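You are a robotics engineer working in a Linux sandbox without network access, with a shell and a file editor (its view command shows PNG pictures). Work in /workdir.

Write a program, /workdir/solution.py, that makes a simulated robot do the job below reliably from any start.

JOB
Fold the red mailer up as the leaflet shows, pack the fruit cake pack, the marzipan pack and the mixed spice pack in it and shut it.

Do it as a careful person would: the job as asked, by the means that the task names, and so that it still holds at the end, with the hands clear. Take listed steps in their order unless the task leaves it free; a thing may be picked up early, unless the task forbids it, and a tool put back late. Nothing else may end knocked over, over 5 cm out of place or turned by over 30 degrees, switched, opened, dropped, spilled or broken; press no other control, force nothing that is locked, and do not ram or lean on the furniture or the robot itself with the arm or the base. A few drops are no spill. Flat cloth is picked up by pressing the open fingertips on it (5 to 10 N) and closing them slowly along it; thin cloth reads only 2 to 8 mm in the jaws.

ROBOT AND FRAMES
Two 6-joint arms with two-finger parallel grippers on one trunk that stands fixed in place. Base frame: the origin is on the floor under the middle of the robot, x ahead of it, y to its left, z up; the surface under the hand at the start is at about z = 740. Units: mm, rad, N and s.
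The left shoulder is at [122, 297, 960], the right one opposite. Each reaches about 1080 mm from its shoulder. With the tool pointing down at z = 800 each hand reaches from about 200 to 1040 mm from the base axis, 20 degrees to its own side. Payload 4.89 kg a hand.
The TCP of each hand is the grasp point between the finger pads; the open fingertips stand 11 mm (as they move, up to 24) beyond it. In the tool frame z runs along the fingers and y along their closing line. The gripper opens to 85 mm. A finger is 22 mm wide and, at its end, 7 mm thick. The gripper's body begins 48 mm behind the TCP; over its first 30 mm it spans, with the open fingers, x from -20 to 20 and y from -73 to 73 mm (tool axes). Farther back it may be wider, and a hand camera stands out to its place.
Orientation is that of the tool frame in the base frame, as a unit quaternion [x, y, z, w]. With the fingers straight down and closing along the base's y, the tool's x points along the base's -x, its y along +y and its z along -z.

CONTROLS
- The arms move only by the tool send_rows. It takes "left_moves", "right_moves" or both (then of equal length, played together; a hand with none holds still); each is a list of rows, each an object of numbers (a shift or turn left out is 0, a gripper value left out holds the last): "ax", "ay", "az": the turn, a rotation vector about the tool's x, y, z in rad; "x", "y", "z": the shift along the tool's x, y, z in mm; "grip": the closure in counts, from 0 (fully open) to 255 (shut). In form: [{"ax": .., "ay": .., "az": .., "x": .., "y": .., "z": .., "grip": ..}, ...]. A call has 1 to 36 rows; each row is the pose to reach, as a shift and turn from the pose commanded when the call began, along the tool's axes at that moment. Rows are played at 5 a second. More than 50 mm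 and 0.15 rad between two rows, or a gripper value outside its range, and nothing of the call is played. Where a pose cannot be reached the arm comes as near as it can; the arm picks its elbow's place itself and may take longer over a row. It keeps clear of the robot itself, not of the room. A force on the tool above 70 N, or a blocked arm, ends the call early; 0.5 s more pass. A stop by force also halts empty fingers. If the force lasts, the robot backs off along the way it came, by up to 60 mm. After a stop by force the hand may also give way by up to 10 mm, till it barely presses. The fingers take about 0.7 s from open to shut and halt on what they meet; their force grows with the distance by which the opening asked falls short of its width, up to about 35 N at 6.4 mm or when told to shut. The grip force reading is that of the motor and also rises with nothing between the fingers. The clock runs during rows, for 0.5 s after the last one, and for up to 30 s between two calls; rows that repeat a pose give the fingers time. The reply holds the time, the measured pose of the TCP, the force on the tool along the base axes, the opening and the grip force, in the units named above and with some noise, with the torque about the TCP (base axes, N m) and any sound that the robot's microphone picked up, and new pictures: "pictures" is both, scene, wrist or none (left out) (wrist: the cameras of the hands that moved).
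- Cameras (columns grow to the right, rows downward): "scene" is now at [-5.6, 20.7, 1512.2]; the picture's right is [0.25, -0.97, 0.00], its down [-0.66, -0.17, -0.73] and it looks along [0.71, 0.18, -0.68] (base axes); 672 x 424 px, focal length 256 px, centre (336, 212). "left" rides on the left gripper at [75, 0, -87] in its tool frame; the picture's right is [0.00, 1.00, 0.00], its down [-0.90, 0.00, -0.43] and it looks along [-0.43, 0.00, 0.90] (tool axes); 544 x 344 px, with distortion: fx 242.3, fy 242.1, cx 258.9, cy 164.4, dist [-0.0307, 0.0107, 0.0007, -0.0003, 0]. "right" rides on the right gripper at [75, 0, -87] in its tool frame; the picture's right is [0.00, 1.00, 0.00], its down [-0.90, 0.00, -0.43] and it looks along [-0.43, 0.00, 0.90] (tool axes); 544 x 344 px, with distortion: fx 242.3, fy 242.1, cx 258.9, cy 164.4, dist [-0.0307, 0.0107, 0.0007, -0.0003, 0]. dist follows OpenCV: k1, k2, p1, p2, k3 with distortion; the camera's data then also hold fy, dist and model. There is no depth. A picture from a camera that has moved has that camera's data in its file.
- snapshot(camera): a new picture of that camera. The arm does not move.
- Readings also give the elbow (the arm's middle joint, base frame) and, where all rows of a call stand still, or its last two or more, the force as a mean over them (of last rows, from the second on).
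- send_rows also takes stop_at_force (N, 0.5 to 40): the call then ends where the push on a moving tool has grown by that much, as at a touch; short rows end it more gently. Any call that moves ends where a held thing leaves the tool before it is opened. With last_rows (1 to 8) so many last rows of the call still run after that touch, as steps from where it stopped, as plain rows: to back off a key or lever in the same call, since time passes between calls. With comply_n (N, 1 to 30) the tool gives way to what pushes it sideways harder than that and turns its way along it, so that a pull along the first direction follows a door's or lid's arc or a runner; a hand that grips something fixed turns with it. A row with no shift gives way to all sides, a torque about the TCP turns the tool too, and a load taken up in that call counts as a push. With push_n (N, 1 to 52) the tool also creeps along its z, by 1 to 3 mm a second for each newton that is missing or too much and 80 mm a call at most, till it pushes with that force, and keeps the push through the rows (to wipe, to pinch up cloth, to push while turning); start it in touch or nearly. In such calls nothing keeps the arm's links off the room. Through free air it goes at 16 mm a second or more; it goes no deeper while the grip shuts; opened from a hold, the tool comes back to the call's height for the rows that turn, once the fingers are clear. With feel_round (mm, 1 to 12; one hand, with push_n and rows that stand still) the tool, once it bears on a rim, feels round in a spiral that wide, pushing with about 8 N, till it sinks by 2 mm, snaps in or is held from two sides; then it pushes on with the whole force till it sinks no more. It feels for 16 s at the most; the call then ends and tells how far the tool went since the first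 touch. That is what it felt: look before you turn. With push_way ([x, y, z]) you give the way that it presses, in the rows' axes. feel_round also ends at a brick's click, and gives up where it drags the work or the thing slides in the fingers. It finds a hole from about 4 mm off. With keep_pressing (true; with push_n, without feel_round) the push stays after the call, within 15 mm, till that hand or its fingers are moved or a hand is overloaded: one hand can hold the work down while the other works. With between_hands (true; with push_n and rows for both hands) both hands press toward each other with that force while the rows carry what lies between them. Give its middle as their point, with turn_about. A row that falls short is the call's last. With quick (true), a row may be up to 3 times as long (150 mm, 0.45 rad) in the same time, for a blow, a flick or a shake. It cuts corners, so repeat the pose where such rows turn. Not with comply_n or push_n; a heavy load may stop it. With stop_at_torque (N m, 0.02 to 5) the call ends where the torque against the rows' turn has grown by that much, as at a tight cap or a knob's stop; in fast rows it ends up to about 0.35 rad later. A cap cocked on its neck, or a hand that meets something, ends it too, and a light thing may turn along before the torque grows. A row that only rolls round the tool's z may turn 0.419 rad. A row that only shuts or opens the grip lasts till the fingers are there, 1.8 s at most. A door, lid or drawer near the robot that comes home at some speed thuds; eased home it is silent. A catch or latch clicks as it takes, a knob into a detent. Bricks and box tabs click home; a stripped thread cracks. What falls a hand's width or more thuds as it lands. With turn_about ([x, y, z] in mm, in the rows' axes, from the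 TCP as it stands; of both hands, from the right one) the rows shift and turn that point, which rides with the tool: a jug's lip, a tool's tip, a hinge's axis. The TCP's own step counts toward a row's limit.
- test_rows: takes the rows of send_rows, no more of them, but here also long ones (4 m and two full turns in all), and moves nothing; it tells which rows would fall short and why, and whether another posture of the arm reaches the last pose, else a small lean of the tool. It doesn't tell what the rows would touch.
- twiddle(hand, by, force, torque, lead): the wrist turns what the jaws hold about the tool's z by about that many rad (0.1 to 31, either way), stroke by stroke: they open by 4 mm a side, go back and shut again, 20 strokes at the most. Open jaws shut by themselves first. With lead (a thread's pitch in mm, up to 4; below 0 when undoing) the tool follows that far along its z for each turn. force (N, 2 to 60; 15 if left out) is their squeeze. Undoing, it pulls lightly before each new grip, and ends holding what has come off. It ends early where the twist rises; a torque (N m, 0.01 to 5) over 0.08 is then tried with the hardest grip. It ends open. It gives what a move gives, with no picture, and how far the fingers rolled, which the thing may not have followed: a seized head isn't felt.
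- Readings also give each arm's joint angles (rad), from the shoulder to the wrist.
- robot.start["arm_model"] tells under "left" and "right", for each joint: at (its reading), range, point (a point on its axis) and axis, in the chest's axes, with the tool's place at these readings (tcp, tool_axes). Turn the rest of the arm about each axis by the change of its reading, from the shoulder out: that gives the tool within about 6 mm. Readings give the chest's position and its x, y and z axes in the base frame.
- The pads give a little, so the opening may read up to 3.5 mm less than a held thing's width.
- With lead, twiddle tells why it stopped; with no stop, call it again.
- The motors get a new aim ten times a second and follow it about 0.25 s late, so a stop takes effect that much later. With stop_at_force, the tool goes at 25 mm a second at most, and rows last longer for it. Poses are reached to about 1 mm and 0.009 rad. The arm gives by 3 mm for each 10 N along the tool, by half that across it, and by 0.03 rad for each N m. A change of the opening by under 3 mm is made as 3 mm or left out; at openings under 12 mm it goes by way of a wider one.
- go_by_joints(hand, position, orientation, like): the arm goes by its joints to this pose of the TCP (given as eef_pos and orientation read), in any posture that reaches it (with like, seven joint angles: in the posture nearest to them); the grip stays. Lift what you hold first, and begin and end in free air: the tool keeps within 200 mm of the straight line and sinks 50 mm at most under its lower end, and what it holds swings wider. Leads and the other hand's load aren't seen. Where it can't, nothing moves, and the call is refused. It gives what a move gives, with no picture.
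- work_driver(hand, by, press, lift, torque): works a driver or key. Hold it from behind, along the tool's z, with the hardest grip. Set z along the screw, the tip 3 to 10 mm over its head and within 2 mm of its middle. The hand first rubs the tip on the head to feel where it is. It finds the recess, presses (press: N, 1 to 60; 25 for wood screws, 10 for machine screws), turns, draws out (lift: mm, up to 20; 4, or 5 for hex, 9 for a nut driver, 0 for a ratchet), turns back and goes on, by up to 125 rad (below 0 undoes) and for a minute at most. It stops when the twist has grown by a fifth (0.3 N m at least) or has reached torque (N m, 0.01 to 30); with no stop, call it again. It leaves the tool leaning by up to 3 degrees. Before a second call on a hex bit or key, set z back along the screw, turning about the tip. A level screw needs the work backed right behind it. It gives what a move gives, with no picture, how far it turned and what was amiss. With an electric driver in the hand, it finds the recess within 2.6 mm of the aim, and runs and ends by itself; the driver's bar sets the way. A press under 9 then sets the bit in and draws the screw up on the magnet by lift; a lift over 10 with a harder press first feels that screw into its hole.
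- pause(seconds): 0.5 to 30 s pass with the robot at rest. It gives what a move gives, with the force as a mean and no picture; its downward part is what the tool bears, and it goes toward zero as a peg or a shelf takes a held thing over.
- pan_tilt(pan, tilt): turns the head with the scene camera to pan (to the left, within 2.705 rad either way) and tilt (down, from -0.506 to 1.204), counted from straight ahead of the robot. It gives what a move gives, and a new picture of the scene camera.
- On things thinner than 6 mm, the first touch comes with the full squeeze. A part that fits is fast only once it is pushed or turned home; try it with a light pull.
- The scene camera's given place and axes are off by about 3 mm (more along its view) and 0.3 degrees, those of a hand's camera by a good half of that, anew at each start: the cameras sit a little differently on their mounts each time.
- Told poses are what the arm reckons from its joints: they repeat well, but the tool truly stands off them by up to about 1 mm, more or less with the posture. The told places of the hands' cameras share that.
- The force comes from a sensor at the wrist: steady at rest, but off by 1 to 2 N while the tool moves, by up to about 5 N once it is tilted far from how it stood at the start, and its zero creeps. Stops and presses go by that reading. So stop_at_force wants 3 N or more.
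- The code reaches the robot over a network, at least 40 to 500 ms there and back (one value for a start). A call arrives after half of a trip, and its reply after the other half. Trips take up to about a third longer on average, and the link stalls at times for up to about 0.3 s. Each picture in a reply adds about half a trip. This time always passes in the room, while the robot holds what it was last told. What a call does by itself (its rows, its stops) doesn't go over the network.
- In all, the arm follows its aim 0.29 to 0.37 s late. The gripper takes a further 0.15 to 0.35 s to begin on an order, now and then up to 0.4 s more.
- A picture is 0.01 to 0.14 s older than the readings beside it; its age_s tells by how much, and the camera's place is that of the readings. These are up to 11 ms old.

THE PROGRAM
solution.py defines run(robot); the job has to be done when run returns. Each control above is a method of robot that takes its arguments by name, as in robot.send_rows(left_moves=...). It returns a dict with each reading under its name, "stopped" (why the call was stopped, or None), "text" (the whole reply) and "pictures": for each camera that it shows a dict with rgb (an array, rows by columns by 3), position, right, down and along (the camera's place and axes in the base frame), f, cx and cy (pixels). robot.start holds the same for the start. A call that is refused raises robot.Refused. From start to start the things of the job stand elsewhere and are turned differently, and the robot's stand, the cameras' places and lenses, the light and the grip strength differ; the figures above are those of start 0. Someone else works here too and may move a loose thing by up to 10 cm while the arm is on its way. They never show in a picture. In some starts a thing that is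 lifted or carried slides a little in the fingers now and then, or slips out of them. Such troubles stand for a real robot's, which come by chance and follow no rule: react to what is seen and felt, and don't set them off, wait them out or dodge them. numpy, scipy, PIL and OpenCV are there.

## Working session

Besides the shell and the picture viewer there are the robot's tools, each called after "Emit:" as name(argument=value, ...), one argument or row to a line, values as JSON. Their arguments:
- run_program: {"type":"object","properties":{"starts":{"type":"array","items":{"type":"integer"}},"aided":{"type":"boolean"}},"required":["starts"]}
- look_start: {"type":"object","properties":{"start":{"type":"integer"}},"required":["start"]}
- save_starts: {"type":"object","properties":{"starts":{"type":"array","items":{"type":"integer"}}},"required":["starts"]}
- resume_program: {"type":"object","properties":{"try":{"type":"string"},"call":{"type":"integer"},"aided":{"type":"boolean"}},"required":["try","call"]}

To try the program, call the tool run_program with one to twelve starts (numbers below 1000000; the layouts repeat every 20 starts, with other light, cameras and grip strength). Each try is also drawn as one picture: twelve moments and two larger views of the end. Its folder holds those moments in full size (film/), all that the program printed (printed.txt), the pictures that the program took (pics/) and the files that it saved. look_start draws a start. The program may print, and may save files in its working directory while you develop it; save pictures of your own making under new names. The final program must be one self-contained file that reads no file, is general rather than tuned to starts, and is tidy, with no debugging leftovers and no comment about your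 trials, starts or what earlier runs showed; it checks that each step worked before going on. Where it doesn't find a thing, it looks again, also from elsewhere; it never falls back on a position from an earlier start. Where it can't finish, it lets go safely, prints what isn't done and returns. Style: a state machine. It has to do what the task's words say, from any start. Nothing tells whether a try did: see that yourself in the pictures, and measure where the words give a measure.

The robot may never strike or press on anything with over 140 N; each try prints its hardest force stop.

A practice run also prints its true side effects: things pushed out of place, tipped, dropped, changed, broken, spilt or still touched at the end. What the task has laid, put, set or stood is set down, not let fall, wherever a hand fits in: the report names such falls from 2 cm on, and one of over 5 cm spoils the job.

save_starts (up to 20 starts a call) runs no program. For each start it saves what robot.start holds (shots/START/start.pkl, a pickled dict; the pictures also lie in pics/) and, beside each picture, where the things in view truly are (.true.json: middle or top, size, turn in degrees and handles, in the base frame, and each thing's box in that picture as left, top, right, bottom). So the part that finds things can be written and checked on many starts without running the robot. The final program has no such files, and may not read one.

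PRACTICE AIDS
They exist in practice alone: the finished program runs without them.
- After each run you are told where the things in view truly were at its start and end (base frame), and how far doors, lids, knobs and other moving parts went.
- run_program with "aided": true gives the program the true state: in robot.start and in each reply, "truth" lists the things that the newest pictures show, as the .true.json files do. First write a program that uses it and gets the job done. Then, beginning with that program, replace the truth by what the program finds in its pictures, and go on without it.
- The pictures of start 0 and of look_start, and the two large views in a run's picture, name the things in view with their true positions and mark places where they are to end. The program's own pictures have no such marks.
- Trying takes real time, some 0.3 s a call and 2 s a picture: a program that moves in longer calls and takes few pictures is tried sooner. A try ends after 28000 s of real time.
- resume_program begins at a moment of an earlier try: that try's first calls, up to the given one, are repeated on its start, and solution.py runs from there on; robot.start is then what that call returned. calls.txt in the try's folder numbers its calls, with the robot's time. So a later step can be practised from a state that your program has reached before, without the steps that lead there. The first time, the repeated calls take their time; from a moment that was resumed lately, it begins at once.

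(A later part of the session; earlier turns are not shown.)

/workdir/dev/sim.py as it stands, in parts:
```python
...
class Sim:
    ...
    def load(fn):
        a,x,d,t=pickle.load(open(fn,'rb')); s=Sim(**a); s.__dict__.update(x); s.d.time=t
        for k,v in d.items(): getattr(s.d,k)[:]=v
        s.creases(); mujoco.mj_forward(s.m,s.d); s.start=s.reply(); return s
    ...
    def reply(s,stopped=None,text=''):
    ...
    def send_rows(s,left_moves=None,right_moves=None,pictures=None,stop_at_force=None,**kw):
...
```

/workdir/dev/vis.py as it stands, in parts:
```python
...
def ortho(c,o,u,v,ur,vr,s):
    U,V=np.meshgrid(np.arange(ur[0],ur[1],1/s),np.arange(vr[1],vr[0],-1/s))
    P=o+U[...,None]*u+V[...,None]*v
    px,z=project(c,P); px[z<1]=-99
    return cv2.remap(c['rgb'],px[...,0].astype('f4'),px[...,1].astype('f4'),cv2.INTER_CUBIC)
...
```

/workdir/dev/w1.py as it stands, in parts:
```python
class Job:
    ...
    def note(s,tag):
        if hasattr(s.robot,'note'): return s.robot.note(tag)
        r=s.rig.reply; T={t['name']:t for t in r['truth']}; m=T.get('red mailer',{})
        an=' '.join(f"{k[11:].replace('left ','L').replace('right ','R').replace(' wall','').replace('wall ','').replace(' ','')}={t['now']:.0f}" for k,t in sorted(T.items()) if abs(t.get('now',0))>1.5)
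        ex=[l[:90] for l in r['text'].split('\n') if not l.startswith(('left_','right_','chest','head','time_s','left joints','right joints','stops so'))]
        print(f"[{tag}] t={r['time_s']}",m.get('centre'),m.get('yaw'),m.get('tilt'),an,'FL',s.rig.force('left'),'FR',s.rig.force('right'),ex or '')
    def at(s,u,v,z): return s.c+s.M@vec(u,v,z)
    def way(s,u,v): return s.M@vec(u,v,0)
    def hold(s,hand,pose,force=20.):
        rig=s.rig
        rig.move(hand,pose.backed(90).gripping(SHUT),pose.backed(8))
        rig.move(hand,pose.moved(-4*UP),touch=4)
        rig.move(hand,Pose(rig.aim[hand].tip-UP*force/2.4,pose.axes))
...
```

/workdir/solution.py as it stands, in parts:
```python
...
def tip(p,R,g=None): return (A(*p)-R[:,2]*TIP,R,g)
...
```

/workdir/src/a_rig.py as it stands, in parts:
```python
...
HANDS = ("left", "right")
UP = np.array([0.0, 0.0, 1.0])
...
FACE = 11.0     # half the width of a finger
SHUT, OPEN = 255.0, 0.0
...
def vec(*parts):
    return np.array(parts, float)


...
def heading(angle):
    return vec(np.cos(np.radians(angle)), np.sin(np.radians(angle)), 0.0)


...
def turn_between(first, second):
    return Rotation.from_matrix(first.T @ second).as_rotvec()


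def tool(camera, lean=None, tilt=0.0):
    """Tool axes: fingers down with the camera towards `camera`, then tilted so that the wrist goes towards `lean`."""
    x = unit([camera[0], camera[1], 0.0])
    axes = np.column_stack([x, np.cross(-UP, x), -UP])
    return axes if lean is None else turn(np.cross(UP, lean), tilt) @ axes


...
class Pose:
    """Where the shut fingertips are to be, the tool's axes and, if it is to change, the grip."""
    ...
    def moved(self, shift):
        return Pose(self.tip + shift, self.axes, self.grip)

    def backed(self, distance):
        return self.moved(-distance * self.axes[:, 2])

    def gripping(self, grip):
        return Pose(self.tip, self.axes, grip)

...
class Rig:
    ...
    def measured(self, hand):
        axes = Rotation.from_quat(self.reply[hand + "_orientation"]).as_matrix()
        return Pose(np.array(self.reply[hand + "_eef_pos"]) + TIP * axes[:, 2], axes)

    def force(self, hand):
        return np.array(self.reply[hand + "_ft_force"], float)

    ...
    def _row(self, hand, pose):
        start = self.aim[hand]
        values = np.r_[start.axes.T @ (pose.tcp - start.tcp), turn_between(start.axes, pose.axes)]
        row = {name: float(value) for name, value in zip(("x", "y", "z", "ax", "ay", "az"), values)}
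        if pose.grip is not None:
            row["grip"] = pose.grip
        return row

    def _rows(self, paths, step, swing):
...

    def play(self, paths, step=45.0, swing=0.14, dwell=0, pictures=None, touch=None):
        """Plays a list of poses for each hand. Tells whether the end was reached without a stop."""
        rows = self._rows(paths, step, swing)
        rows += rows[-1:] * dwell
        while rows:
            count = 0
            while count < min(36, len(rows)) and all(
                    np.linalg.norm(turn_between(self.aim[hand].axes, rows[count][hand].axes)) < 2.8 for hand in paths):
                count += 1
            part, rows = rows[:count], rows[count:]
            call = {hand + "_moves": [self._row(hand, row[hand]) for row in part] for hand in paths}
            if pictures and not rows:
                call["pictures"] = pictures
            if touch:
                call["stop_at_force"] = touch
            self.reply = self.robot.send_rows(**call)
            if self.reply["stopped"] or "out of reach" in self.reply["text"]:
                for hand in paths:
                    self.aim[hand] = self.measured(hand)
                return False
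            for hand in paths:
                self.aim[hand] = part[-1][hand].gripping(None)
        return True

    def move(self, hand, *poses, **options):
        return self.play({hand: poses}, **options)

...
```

```bash
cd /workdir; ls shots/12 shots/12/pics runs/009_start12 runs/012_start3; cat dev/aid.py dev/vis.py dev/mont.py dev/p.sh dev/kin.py
```

```text
runs/009_start12:
calls.txt
film
film.png
pics
printed.txt
solution.py

runs/012_start3:
calls.txt
film
film.png
pics
printed.txt
solution.py

shots/12:
pics
start.pkl

shots/12/pics:
000_left.json
000_left.png
000_left.true.json
000_right.json
000_right.png
000_right.true.json
000_scene.json
000_scene.png
000_scene.true.json
UP=A(0,0,1); ZT=740.
def down_at(deg): return rot(UP,deg)@DOWN
def wrap(a,p=360.): return (a+p/2)%p-p/2
def angles(r):
    return {k.replace('red mailer ','').replace('left','L').replace('right','R'):v['now'] for k,v in truth(r).items() if 'now' in v}
def mpose(r):
    m=truth(r).get('red mailer')
    return (A(*m['centre']),m['yaw'],m['tilt']) if m else None
def show(b,tag):
    o=f"[{tag}] n={b.n} t={b.last['time_s']}"
    for h in('left','right'):
        p,R=b.meas(h); o+=f" |{h[0]} {p} e={p-b.cmd[h][0]} F={b.force(h)} w={b.last[h+'_gripper_width']}"
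    extra=[l for l in b.last['text'].split('\n') if not l.startswith(('left_','right_','chest','head','time_s','left joints allow','right joints allow'))]
    print(o,extra if extra else '')
    if b.last.get('truth'): print('     ',mpose(b.last),angles(b.last))
def carry(b,h,name,dst,dyaw):
    t=truth(b.r.start)[name]; c=t['centre']
    for k in range(2):
        R=down_at(wrap(t['yaw'],180)); b.move(**{h:[(A(c[0],c[1],900-60*k),R,0)]},hold=1)
        t=truth(b.last).get(name,t); c=t['centre']
    R=down_at(wrap(t['yaw'],180)); R2=down_at(dyaw); z=ZT+27
    b.move(**{h:[(A(c[0],c[1],840),R,0),(A(c[0],c[1],z),R,0)]})
    w=t['size'][1]
    b.move(**{h:[(None,None,255*(85-w+2.5)/85)]},hold=3); show(b,'grip')
    b.move(**{h:[(A(c[0],c[1],900),R),(A(dst[0],dst[1],900),R2),(A(dst[0],dst[1],z+1),R2)]},hold=1); show(b,'set')
    b.move(**{h:[(None,None,0),(None,None,0),(None,None,0),(None,None,0),(A(dst[0],dst[1],900),R2)]})
def brief(b,tag,h):
    p,R=b.meas(h); m=mpose(b.last)
    an={k:v for k,v in angles(b.last).items() if abs(v)>1}
    extra=[l[:150] for l in b.last['text'].split('\n') if not l.startswith(('left_','right_','chest','head','time_s','left joints allow','right joints allow','stopped in'))]
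    print(f"[{tag}] n={b.n} {p} e={p-b.cmd[h][0]} F={b.force(h)} w={b.last[h+'_gripper_width']}",m and (m[0].tolist(),m[1],m[2]),an,extra if extra else '')
TIP=23.5
def tip(p,R,g=None): return (A(*p)-R[:,2]*TIP,R,g)
import numpy as np, cv2, json, pickle
from PIL import Image
def load(path):
    d=json.load(open(path.replace('.png','.json'))); d['rgb']=np.array(Image.open(path).convert('RGB'))
    for k in('position','right','down','along'): d[k]=np.array(d[k],float)
    return d
def project(c,P):
    d=np.asarray(P,float)-c['position']; z=d@c['along']; x=d@c['right']/z; y=d@c['down']/z
    if 'dist' in c:
        k1,k2,p1,p2,k3=c['dist']; r=x*x+y*y; f=1+k1*r+k2*r*r+k3*r**3
        x,y=x*f+2*p1*x*y+p2*(r+2*x*x),y*f+p1*(r+2*y*y)+2*p2*x*y
    return np.stack([c['cx']+c['f']*x,c['cy']+c.get('fy',c['f'])*y],-1),z
def ortho(c,o,u,v,ur,vr,s):
    U,V=np.meshgrid(np.arange(ur[0],ur[1],1/s),np.arange(vr[1],vr[0],-1/s))
    P=o+U[...,None]*u+V[...,None]*v
    px,z=project(c,P); px[z<1]=-99
    return cv2.remap(c['rgb'],px[...,0].astype('f4'),px[...,1].astype('f4'),cv2.INTER_CUBIC)
def grid(im,ur,vr,s,step=20,col=(0,255,255)):
    im=im.copy(); o=im.copy()
    for a in range(int(np.ceil(ur[0]/step))*step,ur[1],step):
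        x=int((a-ur[0])*s); cv2.line(o,(x,0),(x,im.shape[0]),col,1); cv2.putText(im,str(a),(x+1,10),0,.33,col)
    for a in range(int(np.ceil(vr[0]/step))*step,vr[1],step):
        y=int((vr[1]-a)*s); cv2.line(o,(0,y),(im.shape[1],y),col,1); cv2.putText(im,str(a),(1,y-1),0,.33,col)
    return cv2.addWeighted(im,.8,o,.2,0)
import sys,numpy as np
from PIL import Image,ImageDraw
out,cols,scale=sys.argv[1],int(sys.argv[2]),float(sys.argv[3])
ims=[]
for f in sys.argv[4:]:
    im=Image.open(f).convert('RGB'); im=im.resize((int(im.width*scale),int(im.height*scale)),Image.LANCZOS)
    ImageDraw.Draw(im).text((3,3),'/'.join(f.split('/')[-1:]),fill=(0,255,255)); ims.append(im)
w=max(i.width for i in ims);h=max(i.height for i in ims);rows=(len(ims)+cols-1)//cols
M=Image.new('RGB',(w*cols,h*rows))
for k,im in enumerate(ims): M.paste(im,((k%cols)*w,(k//cols)*h))
M.save(out)
#!/bin/bash
d=$(ls -d /workdir/runs/* | tail -1); echo $d; grep -v '^STOP stopped in' $d/printed.txt | cut -c1-${1:-260}
class Arm:
    """Joint-space model of one arm, from the start's arm_model."""
    def __init__(s,model,chest):
        idx=[0,1,3,4,5,6]
        s.q0=np.array(model['at'])[idx]; s.lim=np.array(model['range'])[idx]
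        s.pt=np.array(model['point'])[idx]+chest; s.ax=np.array([unit(model['axis'][i]) for i in idx])
        s.p0=np.array(model['tcp'])+chest; s.R0=Rot.from_matrix(np.array(model['tool_axes']).T).as_matrix()
        s.K=[np.cross(np.eye(3),a) for a in s.ax]
    def fk(s,q):
        R=np.eye(3); t=np.zeros(3); pts=[]; axs=[]
        for i in range(6):
            pts.append(R@s.pt[i]+t); axs.append(R@s.ax[i]); d=q[i]-s.q0[i]; K=s.K[i]
            Ri=np.eye(3)+np.sin(d)*K+(1-np.cos(d))*K@K
            t=t+R@(s.pt[i]-Ri@s.pt[i]); R=R@Ri
        return R@s.p0+t,R@s.R0,np.array(pts),np.array(axs)
    def ik(s,p,R,q,iters=30):
        q=np.array(q,float)
        for _ in range(iters):
            pc,Rc,pts,axs=s.fk(q)
            e=np.r_[p-pc,300*Rot.from_matrix(R@Rc.T).as_rotvec()]
            if np.linalg.norm(e)<.05: break
            J=np.vstack([np.cross(axs,pc-pts).T,300*axs.T])
            dq=J.T@np.linalg.solve(J@J.T+25*np.eye(6),e)
            q=np.clip(q+dq*min(1,.4/np.abs(dq).max()),s.lim[:,0],s.lim[:,1])
        return q,np.linalg.norm(e)
```

View /workdir/start0/pics/000_scene.png

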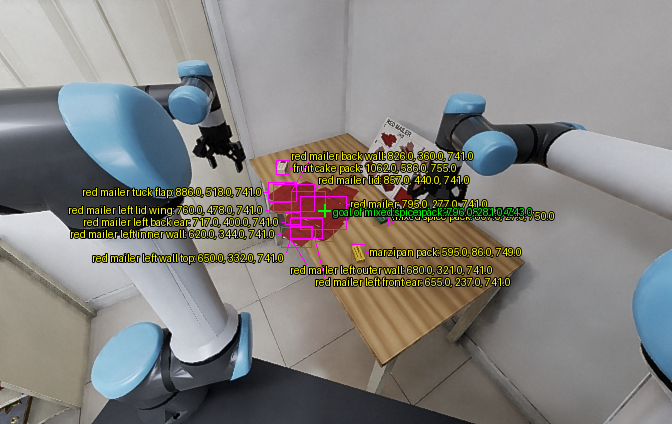

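```bash
cd /workdir; python3 - <<'E'
import json,glob,numpy as np
for s in range(20):
    T={}
    for f in glob.glob(f'shots/{s}/pics/*.true.json'):
        d=json.load(open(f))
        L=d if isinstance(d,list) else d.get('things',d)
        for t in L: T[t['name']]=t
    if s==0: print(list(T)); print(T['red mailer']); print(T['marzipan pack'])
    g=lambda n:(np.round(T[n].get('centre',T[n].get('top'))[:2]).astype(int).tolist(),round(T[n].get('yaw',0))) if n in T else None
    print(s,g('red mailer'),'C',g('fruit cake pack'),'M',g('marzipan pack'),'S',g('mixed spice pack'),[ (k,g(k)) for k in T if 'mailer' not in k and 'pack' not in k])
E
```

```text
['red mailer', 'fruit cake pack', 'red mailer inside', 'marzipan pack', 'mixed spice pack', 'red mailer left lid wing', 'red mailer left back ear', 'red mailer left inner wall', 'red mailer left wall top', 'red mailer left outer wall', 'red mailer lid', 'red mailer back wall', 'red mailer tuck flap', 'red mailer left front ear']
{'name': 'red mailer', 'centre': [795.0, 277.0, 741.0], 'size': [186.0, 118.0, 3.0], 'yaw': -21.0, 'tilt': 0, 'foot_top_z': [740.0, 743.0], 'box': [96, 153, 169, 237]}
{'name': 'marzipan pack', 'centre': [595.0, 86.0, 749.0], 'size': [72.0, 34.0, 18.0], 'yaw': -151.0, 'tilt': 0, 'foot_top_z': [740.0, 758.0], 'box': [-30, 79, 15, 128]}
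0 ([795, 277], -21) C ([1062, 586], -169) M ([595, 86], -151) S ([807, 27], -136) []
1 ([826, 331], -30) C ([763, 662], 138) M ([669, 51], -53) S ([891, 15], 153) []
2 ([762, 316], -56) C ([695, 690], 133) M ([930, -14], -88) S ([661, -1], -169) []
3 ([741, 312], -70) C ([850, 771], -26) M ([705, -71], -158) S ([764, 38], -70) []
4 ([912, 280], 106) C ([794, 687], -163) M ([899, -90], -139) S ([812, -54], 17) []
5 ([778, 294], -119) C ([725, 669], -52) M ([819, 70], 72) S ([782, -7], 173) []
6 ([747, 296], -58) C ([741, 609], 31) M ([695, 4], -84) S ([1021, 125], 134) []
7 ([723, 275], -156) C ([933, 521], 163) M ([487, 111], 3) S ([635, -28], -24) []
8 ([872, 251], 30) C ([963, 487], 11) M ([649, 47], 157) S ([765, 13], 22) []
9 ([774, 333], 180) C ([796, 608], 11) M ([631, 66], 81) S ([733, 4], 159) []
10 ([734, 381], -97) C ([698, 713], 86) M ([806, 63], 26) S ([666, 43], -84) []
11 ([900, 211], 79) C ([949, 473], 109) M ([659, 7], -54) S ([506, -68], 105) []
12 ([774, 317], -96) C ([832, 610], -155) M ([702, -6], 88) S ([840, -66], 47) []
13 ([792, 306], -159) C ([1033, 548], 62) M ([560, 98], 39) S ([696, 11], -68) []
14 ([819, 316], -151) C ([909, 534], -121) M ([589, 142], 91) S ([695, 70], -174) []
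15 ([785, 315], -105) C ([1023, 483], -63) M ([548, 98], -162) S ([572, -119], 132) []
16 ([787, 350], -76) C ([763, 731], -132) M ([735, -83], -39) S ([820, 69], -29) []
17 ([780, 335], 151) C ([736, 669], -105) M ([913, -13], 43) S ([751, 19], -161) []
18 ([794, 299], -143) C ([1037, 453], -23) M ([631, 27], -56) S ([760, 42], 117) []
19 ([719, 222], -71) C ([822, 714], 179) M ([919, 52], 20) S ([663, -5], -107) []
```

```bash
cd /workdir; cat > dev/plans.py <<'E'
import sys,json,glob,numpy as np,cv2
sys.path.insert(0,'dev'); from vis import *
ims=[]
for s in range(20):
    c=load(f'shots/{s}/pics/000_scene.png')
    sc=.24
    im=ortho(c,np.array([0,0,740.]),np.array([0,-1.,0]),np.array([1.,0,0]),(-1000,450),(200,1400),sc)
    P=lambda x,y:(int((1000-y)*sc),int((1400-x)*sc))
    for y in(420,-420): cv2.circle(im,P(60,y),int(920*sc),(0,255,255),1)
    for x in(400,600,800,1000): cv2.line(im,P(x,15),P(x,-15),(0,0,255),1)
    cv2.putText(im,str(s),(3,14),0,.5,(0,255,0),2); ims.append(im)
cv2.imwrite('v1.png',np.vstack([np.hstack(ims[i:i+5]) for i in range(0,20,5)])[...,::-1])
E
python3 dev/plans.py
```

```text
(no output)
```

View /workdir/v1.png

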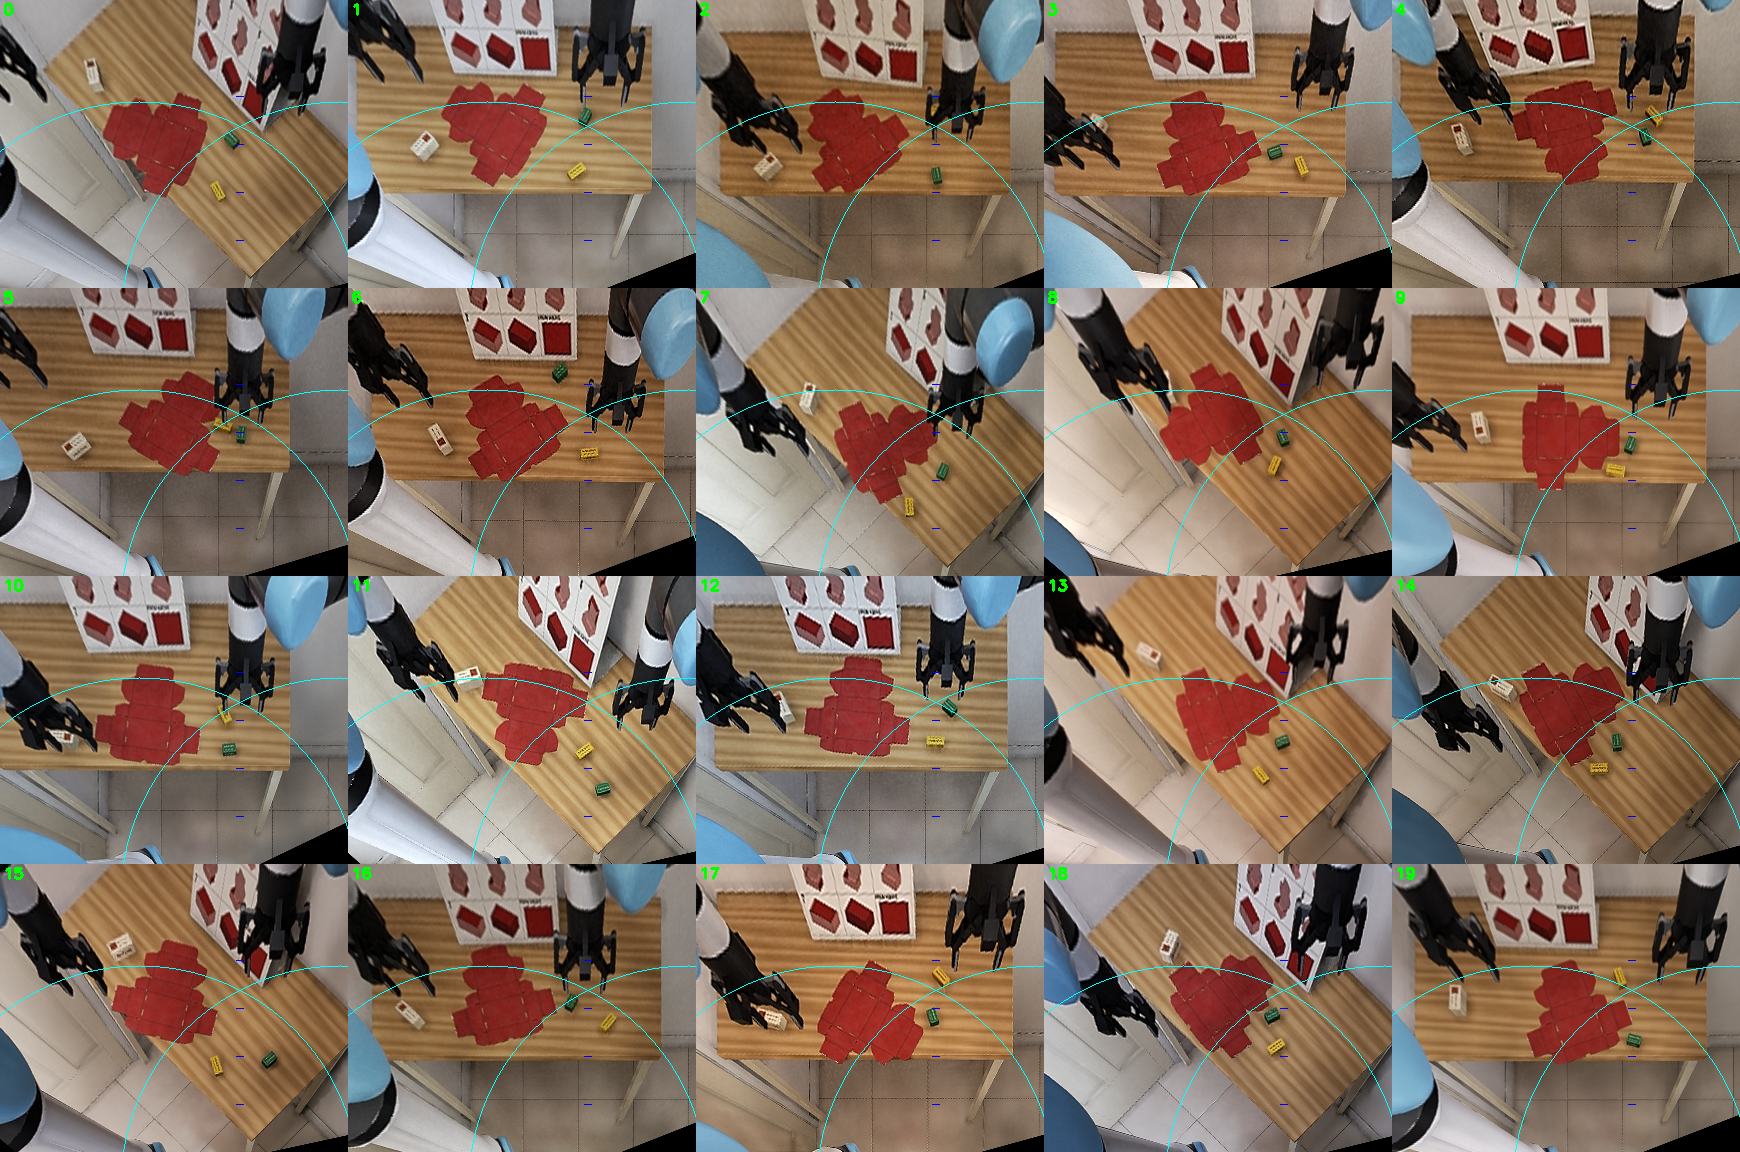

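```bash
cd /workdir
cat > dev/mk.sh <<'E'
#!/bin/bash
# mk.sh file... : solution.py = rig + the given dev files
cd /workdir; cat src/a_rig.py "$@" > solution.py
E
chmod +x dev/mk.sh
cat > dev/e9.py <<'E'
def run(robot):
    np.set_printoptions(precision=1,suppress=True)
    j=Job(robot); rig=j.rig
    out=j.way(0,-1); hinge=j.at(0,-58.9,0); R=tool(out)
    P=Pose(j.at(0,25,3),tool(vec(-1,0,0),heading(-110),45))
    start=Pose(j.at(-35,-116.2-FACE-8,0),R,SHUT)
    rig.play({'left':[start.moved(UP*120)],'right':[P.backed(120).moved(UP*50).gripping(SHUT)]})
    j.hold('right',P,25); j.note('hold')
    rig.move('left',start.moved(UP*5),dwell=1); j.note('above'); print(rig.measured('left').tip-start.tip)
    rig.move('left',start.moved(-UP*3),touch=3); j.note('table'); z=rig.measured('left').tip[2]; print('z',z)
    rig.move('left',Pose((*start.tip[:2],z+.7),R),dwell=1); j.note('clear');print(rig.measured('left').tip)
    rig.move('left',Pose((*start.tip[:2],z+.7),R).moved(-out*14),touch=3); j.note('edge'); p=rig.measured('left').tip; print(p, (p-hinge)@out-FACE)
    p0=Pose((*p[:2],z+.7),R)
    for d in(1,2,3):
        rig.move('left',p0.moved(-out*d),dwell=1); j.note(f'push{d}'); print(rig.measured('left').tip-p0.tip)
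    for a in(3,7,12,20,30,40,50):
        t=np.radians(a); rig.move('left',p0.moved(-out*(3+57.3*(1-np.cos(t)))+UP*57.3*np.sin(t)),step=4); j.note(f'lift{a}')
E
dev/mk.sh dev/w1.py dev/e9.py; python3 - <<'E'
import sys; sys.path.insert(0,'/workdir/dev')
from sim import Sim
exec(open('/workdir/solution.py').read())
s=Sim(start=9,pos=(774,333),yaw=180); run(s)
E
```

```text
[hold] t=5.5 [773.8, 332.7, 741.2] -180.0 tilt0  | r_pad>base:22 | Fmax 35 elbow 0.69  
[above] t=6.8 [773.8, 332.4, 741.4] -180.0 tilt0  | r_pad>base:20 | Fmax 33 elbow 1.30  
[-0.  0.  5.]
[table] t=7.5 [773.7, 332.3, 741.4] -180.0 tilt0  | r_pad>base:20 l_pad>table:2 | Fmax 33 elbow 1.34  
z 739.9
[clear] t=8.4 [773.7, 332.3, 741.4] -180.0 tilt0  | r_pad>base:22 | Fmax 37 elbow 1.34  
[809.  468.2 740.3]
[edge] t=9.3 [773.8, 332.2, 741.4] -180.0 tilt0  | r_pad>base:20 l_pad>frontwall:1 | Fmax 34 elbow 1.35  
[809.  459.4 740.3] 56.5114044782336
[push1] t=10.2 [773.8, 331.9, 741.3] 179.9 tilt0  | l_pad>frontwall:1 r_pad>base:19 | Fmax 32 elbow 1.34  
[ 0.1 -0.4 -0.1]
[push2] t=11.1 [773.8, 331.5, 741.4] 179.9 tilt0  | l_pad>frontwall:2 r_pad>base:21 | Fmax 35 elbow 1.34  
[ 0.1 -0.9  0. ]
[push3] t=12.0 [773.8, 331.0, 741.5] 179.7 tilt0  | l_pad>frontwall:4 r_pad>base:20 | Fmax 35 elbow 1.34  
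[ 0.1 -1.5  0. ]
[lift3] t=12.7 [773.8, 330.7, 741.4] 179.7 tilt0 front=3 | l_pad>frontwall:3 r_pad>base:19 | Fmax 31 elbow 1.34  
[lift7] t=13.4 [773.9, 330.5, 741.4] 179.6 tilt0  | l_pad>frontwall:3 r_pad>base:20 | Fmax 34 elbow 1.34  
[lift12] t=14.3 [773.9, 330.5, 741.4] 179.6 tilt0  | r_pad>base:19 | Fmax 32 elbow 1.34  
[lift20] t=15.2 [773.9, 330.5, 741.5] 179.6 tilt0  | r_pad>base:20 | Fmax 32 elbow 1.34  
[lift30] t=16.3 [773.9, 330.5, 741.4] 179.6 tilt0  | r_pad>base:22 | Fmax 37 elbow 1.34  
[lift40] t=17.4 [773.9, 330.4, 741.4] 179.6 tilt0  | r_pad>base:22 | Fmax 37 elbow 1.33  
[lift50] t=18.5 [774.0, 330.4, 741.4] 179.6 tilt0  | r_pad>base:19 | Fmax 31 elbow 1.33  
```

Emit:
run_program(
  starts=[9],
  aided=true,
)

```text
start 9: the program crashed; ended at 7 s after 4 calls; force stops 0; side effects: gift box is still touched; picture: runs/013_start9/film.png
truly, at the start (base frame, mm): red mailer middle [774.0, 333.0, 741.0], turned 180.0 degrees; fruit cake pack middle [796.0, 608.0, 755.0], turned 11.0 degrees; red mailer inside top [774.0, 329.0, 743.0], turned 180.0 degrees; marzipan pack middle [631.0, 66.0, 749.0], turned 81.0 degrees; mixed spice pack middle [733.0, 4.0, 750.0], turned 159.0 degrees; red mailer right front ear middle [658.0, 420.0, 741.0], turned to -0.0 degrees (shut 90.0, open 0.0); red mailer right inner wall middle [587.0, 333.0, 741.0], turned to -0.0 degrees (shut 90.0, open 0.0); red mailer right wall top middle [619.0, 333.0, 741.0], turned to -0.0 degrees (shut 90.0, open 0.0); red mailer right lid wing middle [669.0, 157.0, 741.0], turned to 0.0 degrees (shut 90.0, open 0.0); red mailer right outer wall middle [651.0, 333.0, 741.0], turned to -0.0 degrees (shut 90.0, open 0.0); red mailer tuck flap middle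 [772.0, 75.0, 741.0], turned to -0.0 degrees (shut 90.0, open 0.0); red mailer lid middle [773.0, 158.0, 741.0], turned to -0.0 degrees (shut 90.0, open 0.0); red mailer right back ear middle [657.0, 246.0, 741.0], turned to 0.0 degrees (shut 90.0, open 0.0); red mailer front wall middle [774.0, 420.0, 741.0], turned to 0.0 degrees (shut 90.0, open 0.0)
truly, at the end (base frame, mm): red mailer middle [775.0, 334.0, 741.0], turned 180.0 degrees; fruit cake pack middle [796.0, 608.0, 755.0], turned 11.0 degrees; red mailer inside top [775.0, 330.0, 743.0], turned 180.0 degrees; marzipan pack middle [631.0, 66.0, 749.0], turned 81.0 degrees; mixed spice pack middle [733.0, 4.0, 750.0], turned 159.0 degrees; red mailer back wall middle [774.0, 246.0, 741.0], turned to 0.0 degrees (shut 90.0, open 0.0); red mailer right back ear middle [658.0, 248.0, 741.0], turned to 0.0 degrees (shut 90.0, open 0.0); red mailer right outer wall middle [652.0, 335.0, 741.0], turned to 0.0 degrees (shut 90.0, open 0.0); red mailer lid middle [774.0, 160.0, 742.0], turned to -0.0 degrees (shut 90.0, open 0.0); red mailer left back ear middle [890.0, 247.0, 741.0], turned to 0.0 degrees (shut 90.0, open 0.0); red mailer front wall middle [775.0, 422.0, 742.0], turned to 0.0 degrees (shut 90.0, open 0.0); red mailer left outer wall middle [897.0, 334.0, 741.0], turned to 0.0 degrees (shut 90.0, open 0.0); red mailer right wall top middle [620.0, 335.0, 742.0], turned to -0.0 degrees (shut 90.0, open 0.0); red mailer right lid wing middle [671.0, 159.0, 742.0], turned to 0.0 degrees (shut 90.0, open 0.0); red mailer left wall top middle [929.0, 334.0, 742.0], turned to -0.0 degrees (shut 90.0, open 0.0); red mailer right front ear middle [659.0, 422.0, 742.0], turned to 0.0 degrees (shut 90.0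, open 0.0)
truly, parts that move: red mailer right front ear turns from 90 (shut) to 0 (open) degrees: -0 at the start, -0 to -0 on the way, 0 at the end; red mailer right inner wall turns from 90 (shut) to 0 (open) degrees: -0 at the start, -0 to -0 on the way, -0 at the end; red mailer right wall top turns from 90 (shut) to 0 (open) degrees: -0 at the start, -0 to -0 on the way, -0 at the end; red mailer right lid wing turns from 90 (shut) to 0 (open) degrees: 0 at the start, 0 to 0 on the way, 0 at the end; red mailer right outer wall turns from 90 (shut) to 0 (open) degrees: -0 at the start, -0 to -0 on the way, 0 at the end; red mailer tuck flap turns from 90 (shut) to 0 (open) degrees: -0 at the start, -0 to -0 on the way, -0 at the end; red mailer lid turns from 90 (shut) to 0 (open) degrees: -0 at the start, -0 to -0 on the way, -0 at the end; red mailer right back ear turns from 90 (shut) to 0 (open) degrees: 0 at the start, 0 to 0 on the way, 0 at the end
Traceback (most recent call last):
  File "solution.py", line 282, in run
    j.hold('right',P,25); j.note('hold')
                          ~~~~~~^^^^^^^^
  File "solution.py", line 220, in note
    if hasattr(s.robot,'note'): return s.robot.note(tag)
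                                       ~~~~~~~~~~~~^^^^^
TypeError: Robot.__getattr__.<locals>.call() takes 0 positional arguments but 1 was given
```

```bash
/workdir/dev/p.sh 200
```

```text
/workdir/runs/013_start9
Traceback (most recent call last):
  File "solution.py", line 282, in run
    j.hold('right',P,25); j.note('hold')
                          ~~~~~~^^^^^^^^
  File "solution.py", line 220, in note
    if hasattr(s.robot,'note'): return s.robot.note(tag)
                                       ~~~~~~~~~~~~^^^^^
TypeError: Robot.__getattr__.<locals>.call() takes 0 positional arguments but 1 was given
```

```bash
cd /workdir; sed -i "s/if hasattr(s.robot,'note'): return/if type(s.robot).__name__=='Sim': return/" dev/w1.py; dev/mk.sh dev/w1.py dev/e9.py
```

```text
(no output)
```

Emit:
run_program(
  starts=[9],
  aided=true,
)

```text
start 9: the program ran to its end; ended at 25 s after 18 calls; force stops 0; side effects: gift box is still touched; picture: runs/014_start9/film.png
truly, at the start (base frame, mm): red mailer middle [774.0, 333.0, 741.0], turned 180.0 degrees; fruit cake pack middle [796.0, 608.0, 755.0], turned 11.0 degrees; red mailer inside top [774.0, 329.0, 743.0], turned 180.0 degrees; marzipan pack middle [631.0, 66.0, 749.0], turned 81.0 degrees; mixed spice pack middle [733.0, 4.0, 750.0], turned 159.0 degrees; red mailer right front ear middle [658.0, 420.0, 741.0], turned to -0.0 degrees (shut 90.0, open 0.0); red mailer right inner wall middle [587.0, 333.0, 741.0], turned to -0.0 degrees (shut 90.0, open 0.0); red mailer right wall top middle [619.0, 333.0, 741.0], turned to -0.0 degrees (shut 90.0, open 0.0); red mailer right lid wing middle [669.0, 157.0, 741.0], turned to 0.0 degrees (shut 90.0, open 0.0); red mailer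 right outer wall middle [651.0, 333.0, 741.0], turned to -0.0 degrees (shut 90.0, open 0.0); red mailer tuck flap middle [772.0, 75.0, 741.0], turned to -0.0 degrees (shut 90.0, open 0.0); red mailer lid middle [773.0, 158.0, 741.0], turned to -0.0 degrees (shut 90.0, open 0.0); red mailer right back ear middle [657.0, 246.0, 741.0], turned to 0.0 degrees (shut 90.0, open 0.0); red mailer front wall middle [774.0, 420.0, 741.0], turned to 0.0 degrees (shut 90.0, open 0.0)
truly, at the end (base frame, mm): red mailer middle [774.0, 331.0, 741.0], turned 179.0 degrees; fruit cake pack middle [796.0, 608.0, 755.0], turned 11.0 degrees; red mailer inside top [774.0, 327.0, 743.0], turned 179.0 degrees; marzipan pack middle [631.0, 66.0, 749.0], turned 81.0 degrees; mixed spice pack middle [733.0, 4.0, 750.0], turned 159.0 degrees; red mailer back wall middle [773.0, 243.0, 741.0], turned to 0.0 degrees (shut 90.0, open 0.0); red mailer front wall middle [775.0, 418.0, 742.0], turned to 0.0 degrees (shut 90.0, open 0.0); red mailer left front ear middle [891.0, 416.0, 742.0], turned to 0.0 degrees (shut 90.0, open 0.0); red mailer right back ear middle [657.0, 246.0, 742.0], turned to 0.0 degrees (shut 90.0, open 0.0); red mailer right outer wall middle [652.0, 332.0, 741.0], turned to 0.0 degrees (shut 90.0, open 0.0); red mailer left back ear middle [889.0, 242.0, 742.0], turned to 0.0 degrees (shut 90.0, open 0.0); red mailer lid middle [772.0, 156.0, 741.0], turned to -0.0 degrees (shut 90.0, open 0.0); red mailer left outer wall middle [897.0, 329.0, 742.0], turned to 0.0 degrees (shut 90.0, open 0.0); red mailer right wall top middle [619.0, 333.0, 741.0], turned to -0.0 degrees (shut 90.0, open 0.0); red mailer right front ear middle [659.0, 419.0, 742.0], turned to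 0.0 degrees (shut 90.0, open 0.0); red mailer right lid wing middle [668.0, 157.0, 741.0], turned to 0.0 degrees (shut 90.0, open 0.0)
truly, parts that move: red mailer right front ear turns from 90 (shut) to 0 (open) degrees: -0 at the start, -0 to -0 on the way, 0 at the end; red mailer right inner wall turns from 90 (shut) to 0 (open) degrees: -0 at the start, -0 to -0 on the way, -0 at the end; red mailer right wall top turns from 90 (shut) to 0 (open) degrees: -0 at the start, -0 to -0 on the way, -0 at the end; red mailer right lid wing turns from 90 (shut) to 0 (open) degrees: 0 at the start, 0 to 0 on the way, 0 at the end; red mailer right outer wall turns from 90 (shut) to 0 (open) degrees: -0 at the start, -0 to -0 on the way, 0 at the end; red mailer tuck flap turns from 90 (shut) to 0 (open) degrees: -0 at the start, -0 to -0 on the way, -0 at the end; red mailer lid turns from 90 (shut) to 0 (open) degrees: -0 at the start, -0 to -0 on the way, -0 at the end; red mailer right back ear turns from 90 (shut) to 0 (open) degrees: 0 at the start, 0 to 0 on the way, 0 at the end
[hold] t=7.5 [774.0, 334.0, 741.0] 180.0 0  FL [ 0.   0.2 -0.2] FR [-3.7  0.6 19.7] 
[above] t=9.8 [774.0, 334.0, 741.0] 180.0 0  FL [-0.1 -0.2  0.4] FR [-3.5  1.2 20.2] 
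[0.3 1.1 5.3]
[table] t=11.1 [774.0, 334.0, 741.0] 180.0 0  FL [0.3 0.2 2.3] FR [-1.1  3.1  5.6] ['stopped in row 1 (left hand): the force on the tool changed by as much as was asked; the c']
z 740.1000940280204
[clear] t=12.2 [774.0, 334.0, 741.0] 180.0 0  FL [-0.4 -0.1 -0.2] FR [-1.2  2.8  6. ] 
[809.4 469.  740.1]
[edge] t=13.5 [774.0, 331.0, 741.0] 179.0 0  FL [ 0.2 -0.2  0.4] FR [-0.6  1.4  3.8] ['stopped in row 1 (left hand): the force on the tool changed by as much as was asked; the c']
[809.3 461.3 740.4] 58.366477810387494
[push1] t=14.6 [774.0, 331.0, 741.0] 179.0 0  FL [0.4 0.1 0. ] FR [-0.9  2.4  3.3] 
[ 0.1 -0.4 -0.2]
[push2] t=15.7 [774.0, 331.0, 741.0] 179.0 0  FL [-0.1  0.2  0.2] FR [-1.1  2.   3.1] 
[ 0.5 -1.4 -0.1]
[push3] t=16.8 [774.0, 331.0, 741.0] 179.0 0  FL [0.3 0.7 0. ] FR [-0.5  2.6  3.2] 
[-0.1 -3.1 -0.3]
[lift3] t=17.6 [774.0, 331.0, 741.0] 179.0 0  FL [ 0.3  0.1 -0.3] FR [-0.8  2.5  3.1] 
[lift7] t=18.5 [774.0, 331.0, 741.0] 179.0 0  FL [ 0.1  0.2 -1. ] FR [-1.2  2.6  2.9] 
[lift12] t=19.6 [774.0, 331.0, 741.0] 179.0 0  FL [-0.2  0.2 -0.5] FR [-1.   2.2  3.2] 
[lift20] t=20.7 [774.0, 331.0, 741.0] 179.0 0  FL [-0.3  0.3 -0.4] FR [-0.5  2.8  3. ] 
[lift30] t=22.0 [774.0, 331.0, 741.0] 179.0 0  FL [-0.5  0.2 -0.7] FR [-0.8  2.5  3.2] 
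[lift40] t=23.3 [774.0, 331.0, 741.0] 179.0 0  FL [-0.3  0.7 -0.1] FR [-1.1  2.6  2.9] 
[lift50] t=24.5 [774.0, 331.0, 741.0] 179.0 0  FL [ 0.4  0.2 -0.3] FR [-0.7  2.4  3.1]
```

```bash
/workdir/dev/p.sh 170; cat /workdir/runs/014*/calls.txt | cut -c1-80
```

```text
/workdir/runs/014_start9
[hold] t=7.5 [774.0, 334.0, 741.0] 180.0 0  FL [ 0.   0.2 -0.2] FR [-3.7  0.6 19.7] 
[above] t=9.8 [774.0, 334.0, 741.0] 180.0 0  FL [-0.1 -0.2  0.4] FR [-3.5  1.2 20.2] 
[0.3 1.1 5.3]
[table] t=11.1 [774.0, 334.0, 741.0] 180.0 0  FL [0.3 0.2 2.3] FR [-1.1  3.1  5.6] ['stopped in row 1 (left hand): the force on the tool changed by as much as was asked; 
z 740.1000940280204
[clear] t=12.2 [774.0, 334.0, 741.0] 180.0 0  FL [-0.4 -0.1 -0.2] FR [-1.2  2.8  6. ] 
[809.4 469.  740.1]
[edge] t=13.5 [774.0, 331.0, 741.0] 179.0 0  FL [ 0.2 -0.2  0.4] FR [-0.6  1.4  3.8] ['stopped in row 1 (left hand): the force on the tool changed by as much as was asked
[809.3 461.3 740.4] 58.366477810387494
[push1] t=14.6 [774.0, 331.0, 741.0] 179.0 0  FL [0.4 0.1 0. ] FR [-0.9  2.4  3.3] 
[ 0.1 -0.4 -0.2]
[push2] t=15.7 [774.0, 331.0, 741.0] 179.0 0  FL [-0.1  0.2  0.2] FR [-1.1  2.   3.1] 
[ 0.5 -1.4 -0.1]
[push3] t=16.8 [774.0, 331.0, 741.0] 179.0 0  FL [0.3 0.7 0. ] FR [-0.5  2.6  3.2] 
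[-0.1 -3.1 -0.3]
[lift3] t=17.6 [774.0, 331.0, 741.0] 179.0 0  FL [ 0.3  0.1 -0.3] FR [-0.8  2.5  3.1] 
[lift7] t=18.5 [774.0, 331.0, 741.0] 179.0 0  FL [ 0.1  0.2 -1. ] FR [-1.2  2.6  2.9] 
[lift12] t=19.6 [774.0, 331.0, 741.0] 179.0 0  FL [-0.2  0.2 -0.5] FR [-1.   2.2  3.2] 
[lift20] t=20.7 [774.0, 331.0, 741.0] 179.0 0  FL [-0.3  0.3 -0.4] FR [-0.5  2.8  3. ] 
[lift30] t=22.0 [774.0, 331.0, 741.0] 179.0 0  FL [-0.5  0.2 -0.7] FR [-0.8  2.5  3.2] 
[lift40] t=23.3 [774.0, 331.0, 741.0] 179.0 0  FL [-0.3  0.7 -0.1] FR [-1.1  2.6  2.9] 
[lift50] t=24.5 [774.0, 331.0, 741.0] 179.0 0  FL [ 0.4  0.2 -0.3] FR [-0.7  2.4  3.1] 
1 3.9 s send_rows
2 5.4 s send_rows
3 6.6 s send_rows
4 7.5 s send_rows
5 9.8 s send_rows
6 11.1 s send_rows
7 12.2 s send_rows
8 13.5 s send_rows
9 14.6 s send_rows
10 15.7 s send_rows
11 16.8 s send_rows
12 17.6 s send_rows
13 18.5 s send_rows
14 19.6 s send_rows
15 20.7 s send_rows
16 22.0 s send_rows
17 23.3 s send_rows
18 24.5 s send_rows
```

```bash
cd /workdir
python3 - <<'E'
s=open('src/a_rig.py').read()
a=s.index('    def play(self'); b=s.index('    def move(self')
s=s[:a]+'''    def play(self, paths, step=45.0, swing=0.14, dwell=0, pictures=None, **options):
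        """Plays a list of poses for each hand. Tells whether the end was reached without a stop."""
        rows = self._rows(paths, step, swing)
        rows += rows[-1:] * dwell
        while rows:
            count = 0
            while count < min(36, len(rows)) and all(
                    np.linalg.norm(turn_between(self.aim[hand].axes, rows[count][hand].axes)) < 2.8 for hand in paths):
                count += 1
            part, rows = rows[:count], rows[count:]
            call = {hand + "_moves": [self._row(hand, row[hand]) for row in part] for hand in paths}
            if pictures and not rows:
                call["pictures"] = pictures
            self.reply = self.robot.send_rows(**call, **options)
            if self.reply["stopped"] or "out of reach" in self.reply["text"]:
                self.aim = {hand: self.measured(hand) for hand in HANDS}
                return False
            for hand in paths:
                self.aim[hand] = self.measured(hand) if "push_n" in options else part[-1][hand].gripping(None)
        return True

    def push(self, hand, way, force, *poses, **options):
        """Goes through the poses, or stands still, while pushing that way with that force."""
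        way = (self.aim[hand].axes.T @ way).tolist()
        return self.move(hand, *(poses or [self.aim[hand]]), push_n=force, push_way=way, **options)

'''+s[b:]
open('src/a_rig.py','w').write(s)
E
cat > dev/e9.py <<'E'
def run(robot):
    np.set_printoptions(precision=1,suppress=True)
    j=Job(robot); rig=j.rig
    out=j.way(0,-1); hinge=j.at(0,-58.9,0); R=tool(out)
    P=Pose(j.at(0,25,3),tool(vec(-1,0,0),heading(-110),45))
    start=Pose(j.at(-35,-116.2-FACE-6,0.3),R,SHUT)
    rig.play({'left':[start.moved(UP*120),start.moved(UP*20)],'right':[P.backed(120).moved(UP*50).gripping(SHUT),P.moved(UP*6)]})
    print('lag',rig.measured('left').tip-rig.aim['left'].tip,rig.measured('right').tip-rig.aim['right'].tip)
    rig.push('right',-UP,25,keep_pressing=True,dwell=2); j.note('hold'); print(rig.reply['text'][:400]); print(rig.measured('right').tip-P.tip)
    rig.move('left',start,step=15); j.note('down'); print(rig.measured('left').tip-start.tip)
    rig.push('left',-out,12,dwell=2); j.note('push'); p0=rig.aim['left']; print(p0.tip,(p0.tip-hinge)@out-FACE); print(rig.reply['text'][:400])
    for a0,a in((0,5),(5,12),(12,25),(25,40)):
        p0=rig.aim['left']; f=lambda a:-out*57.3*(1-np.cos(np.radians(a)))+UP*57.3*np.sin(np.radians(a))
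        rig.push('left',-out,12 if a<20 else 8,p0.moved(f(a)-f(a0)),step=4); j.note(f'lift{a}'); print(rig.aim['left'].tip)
E
dev/mk.sh dev/w1.py dev/e9.py
```

```text
(no output)
```

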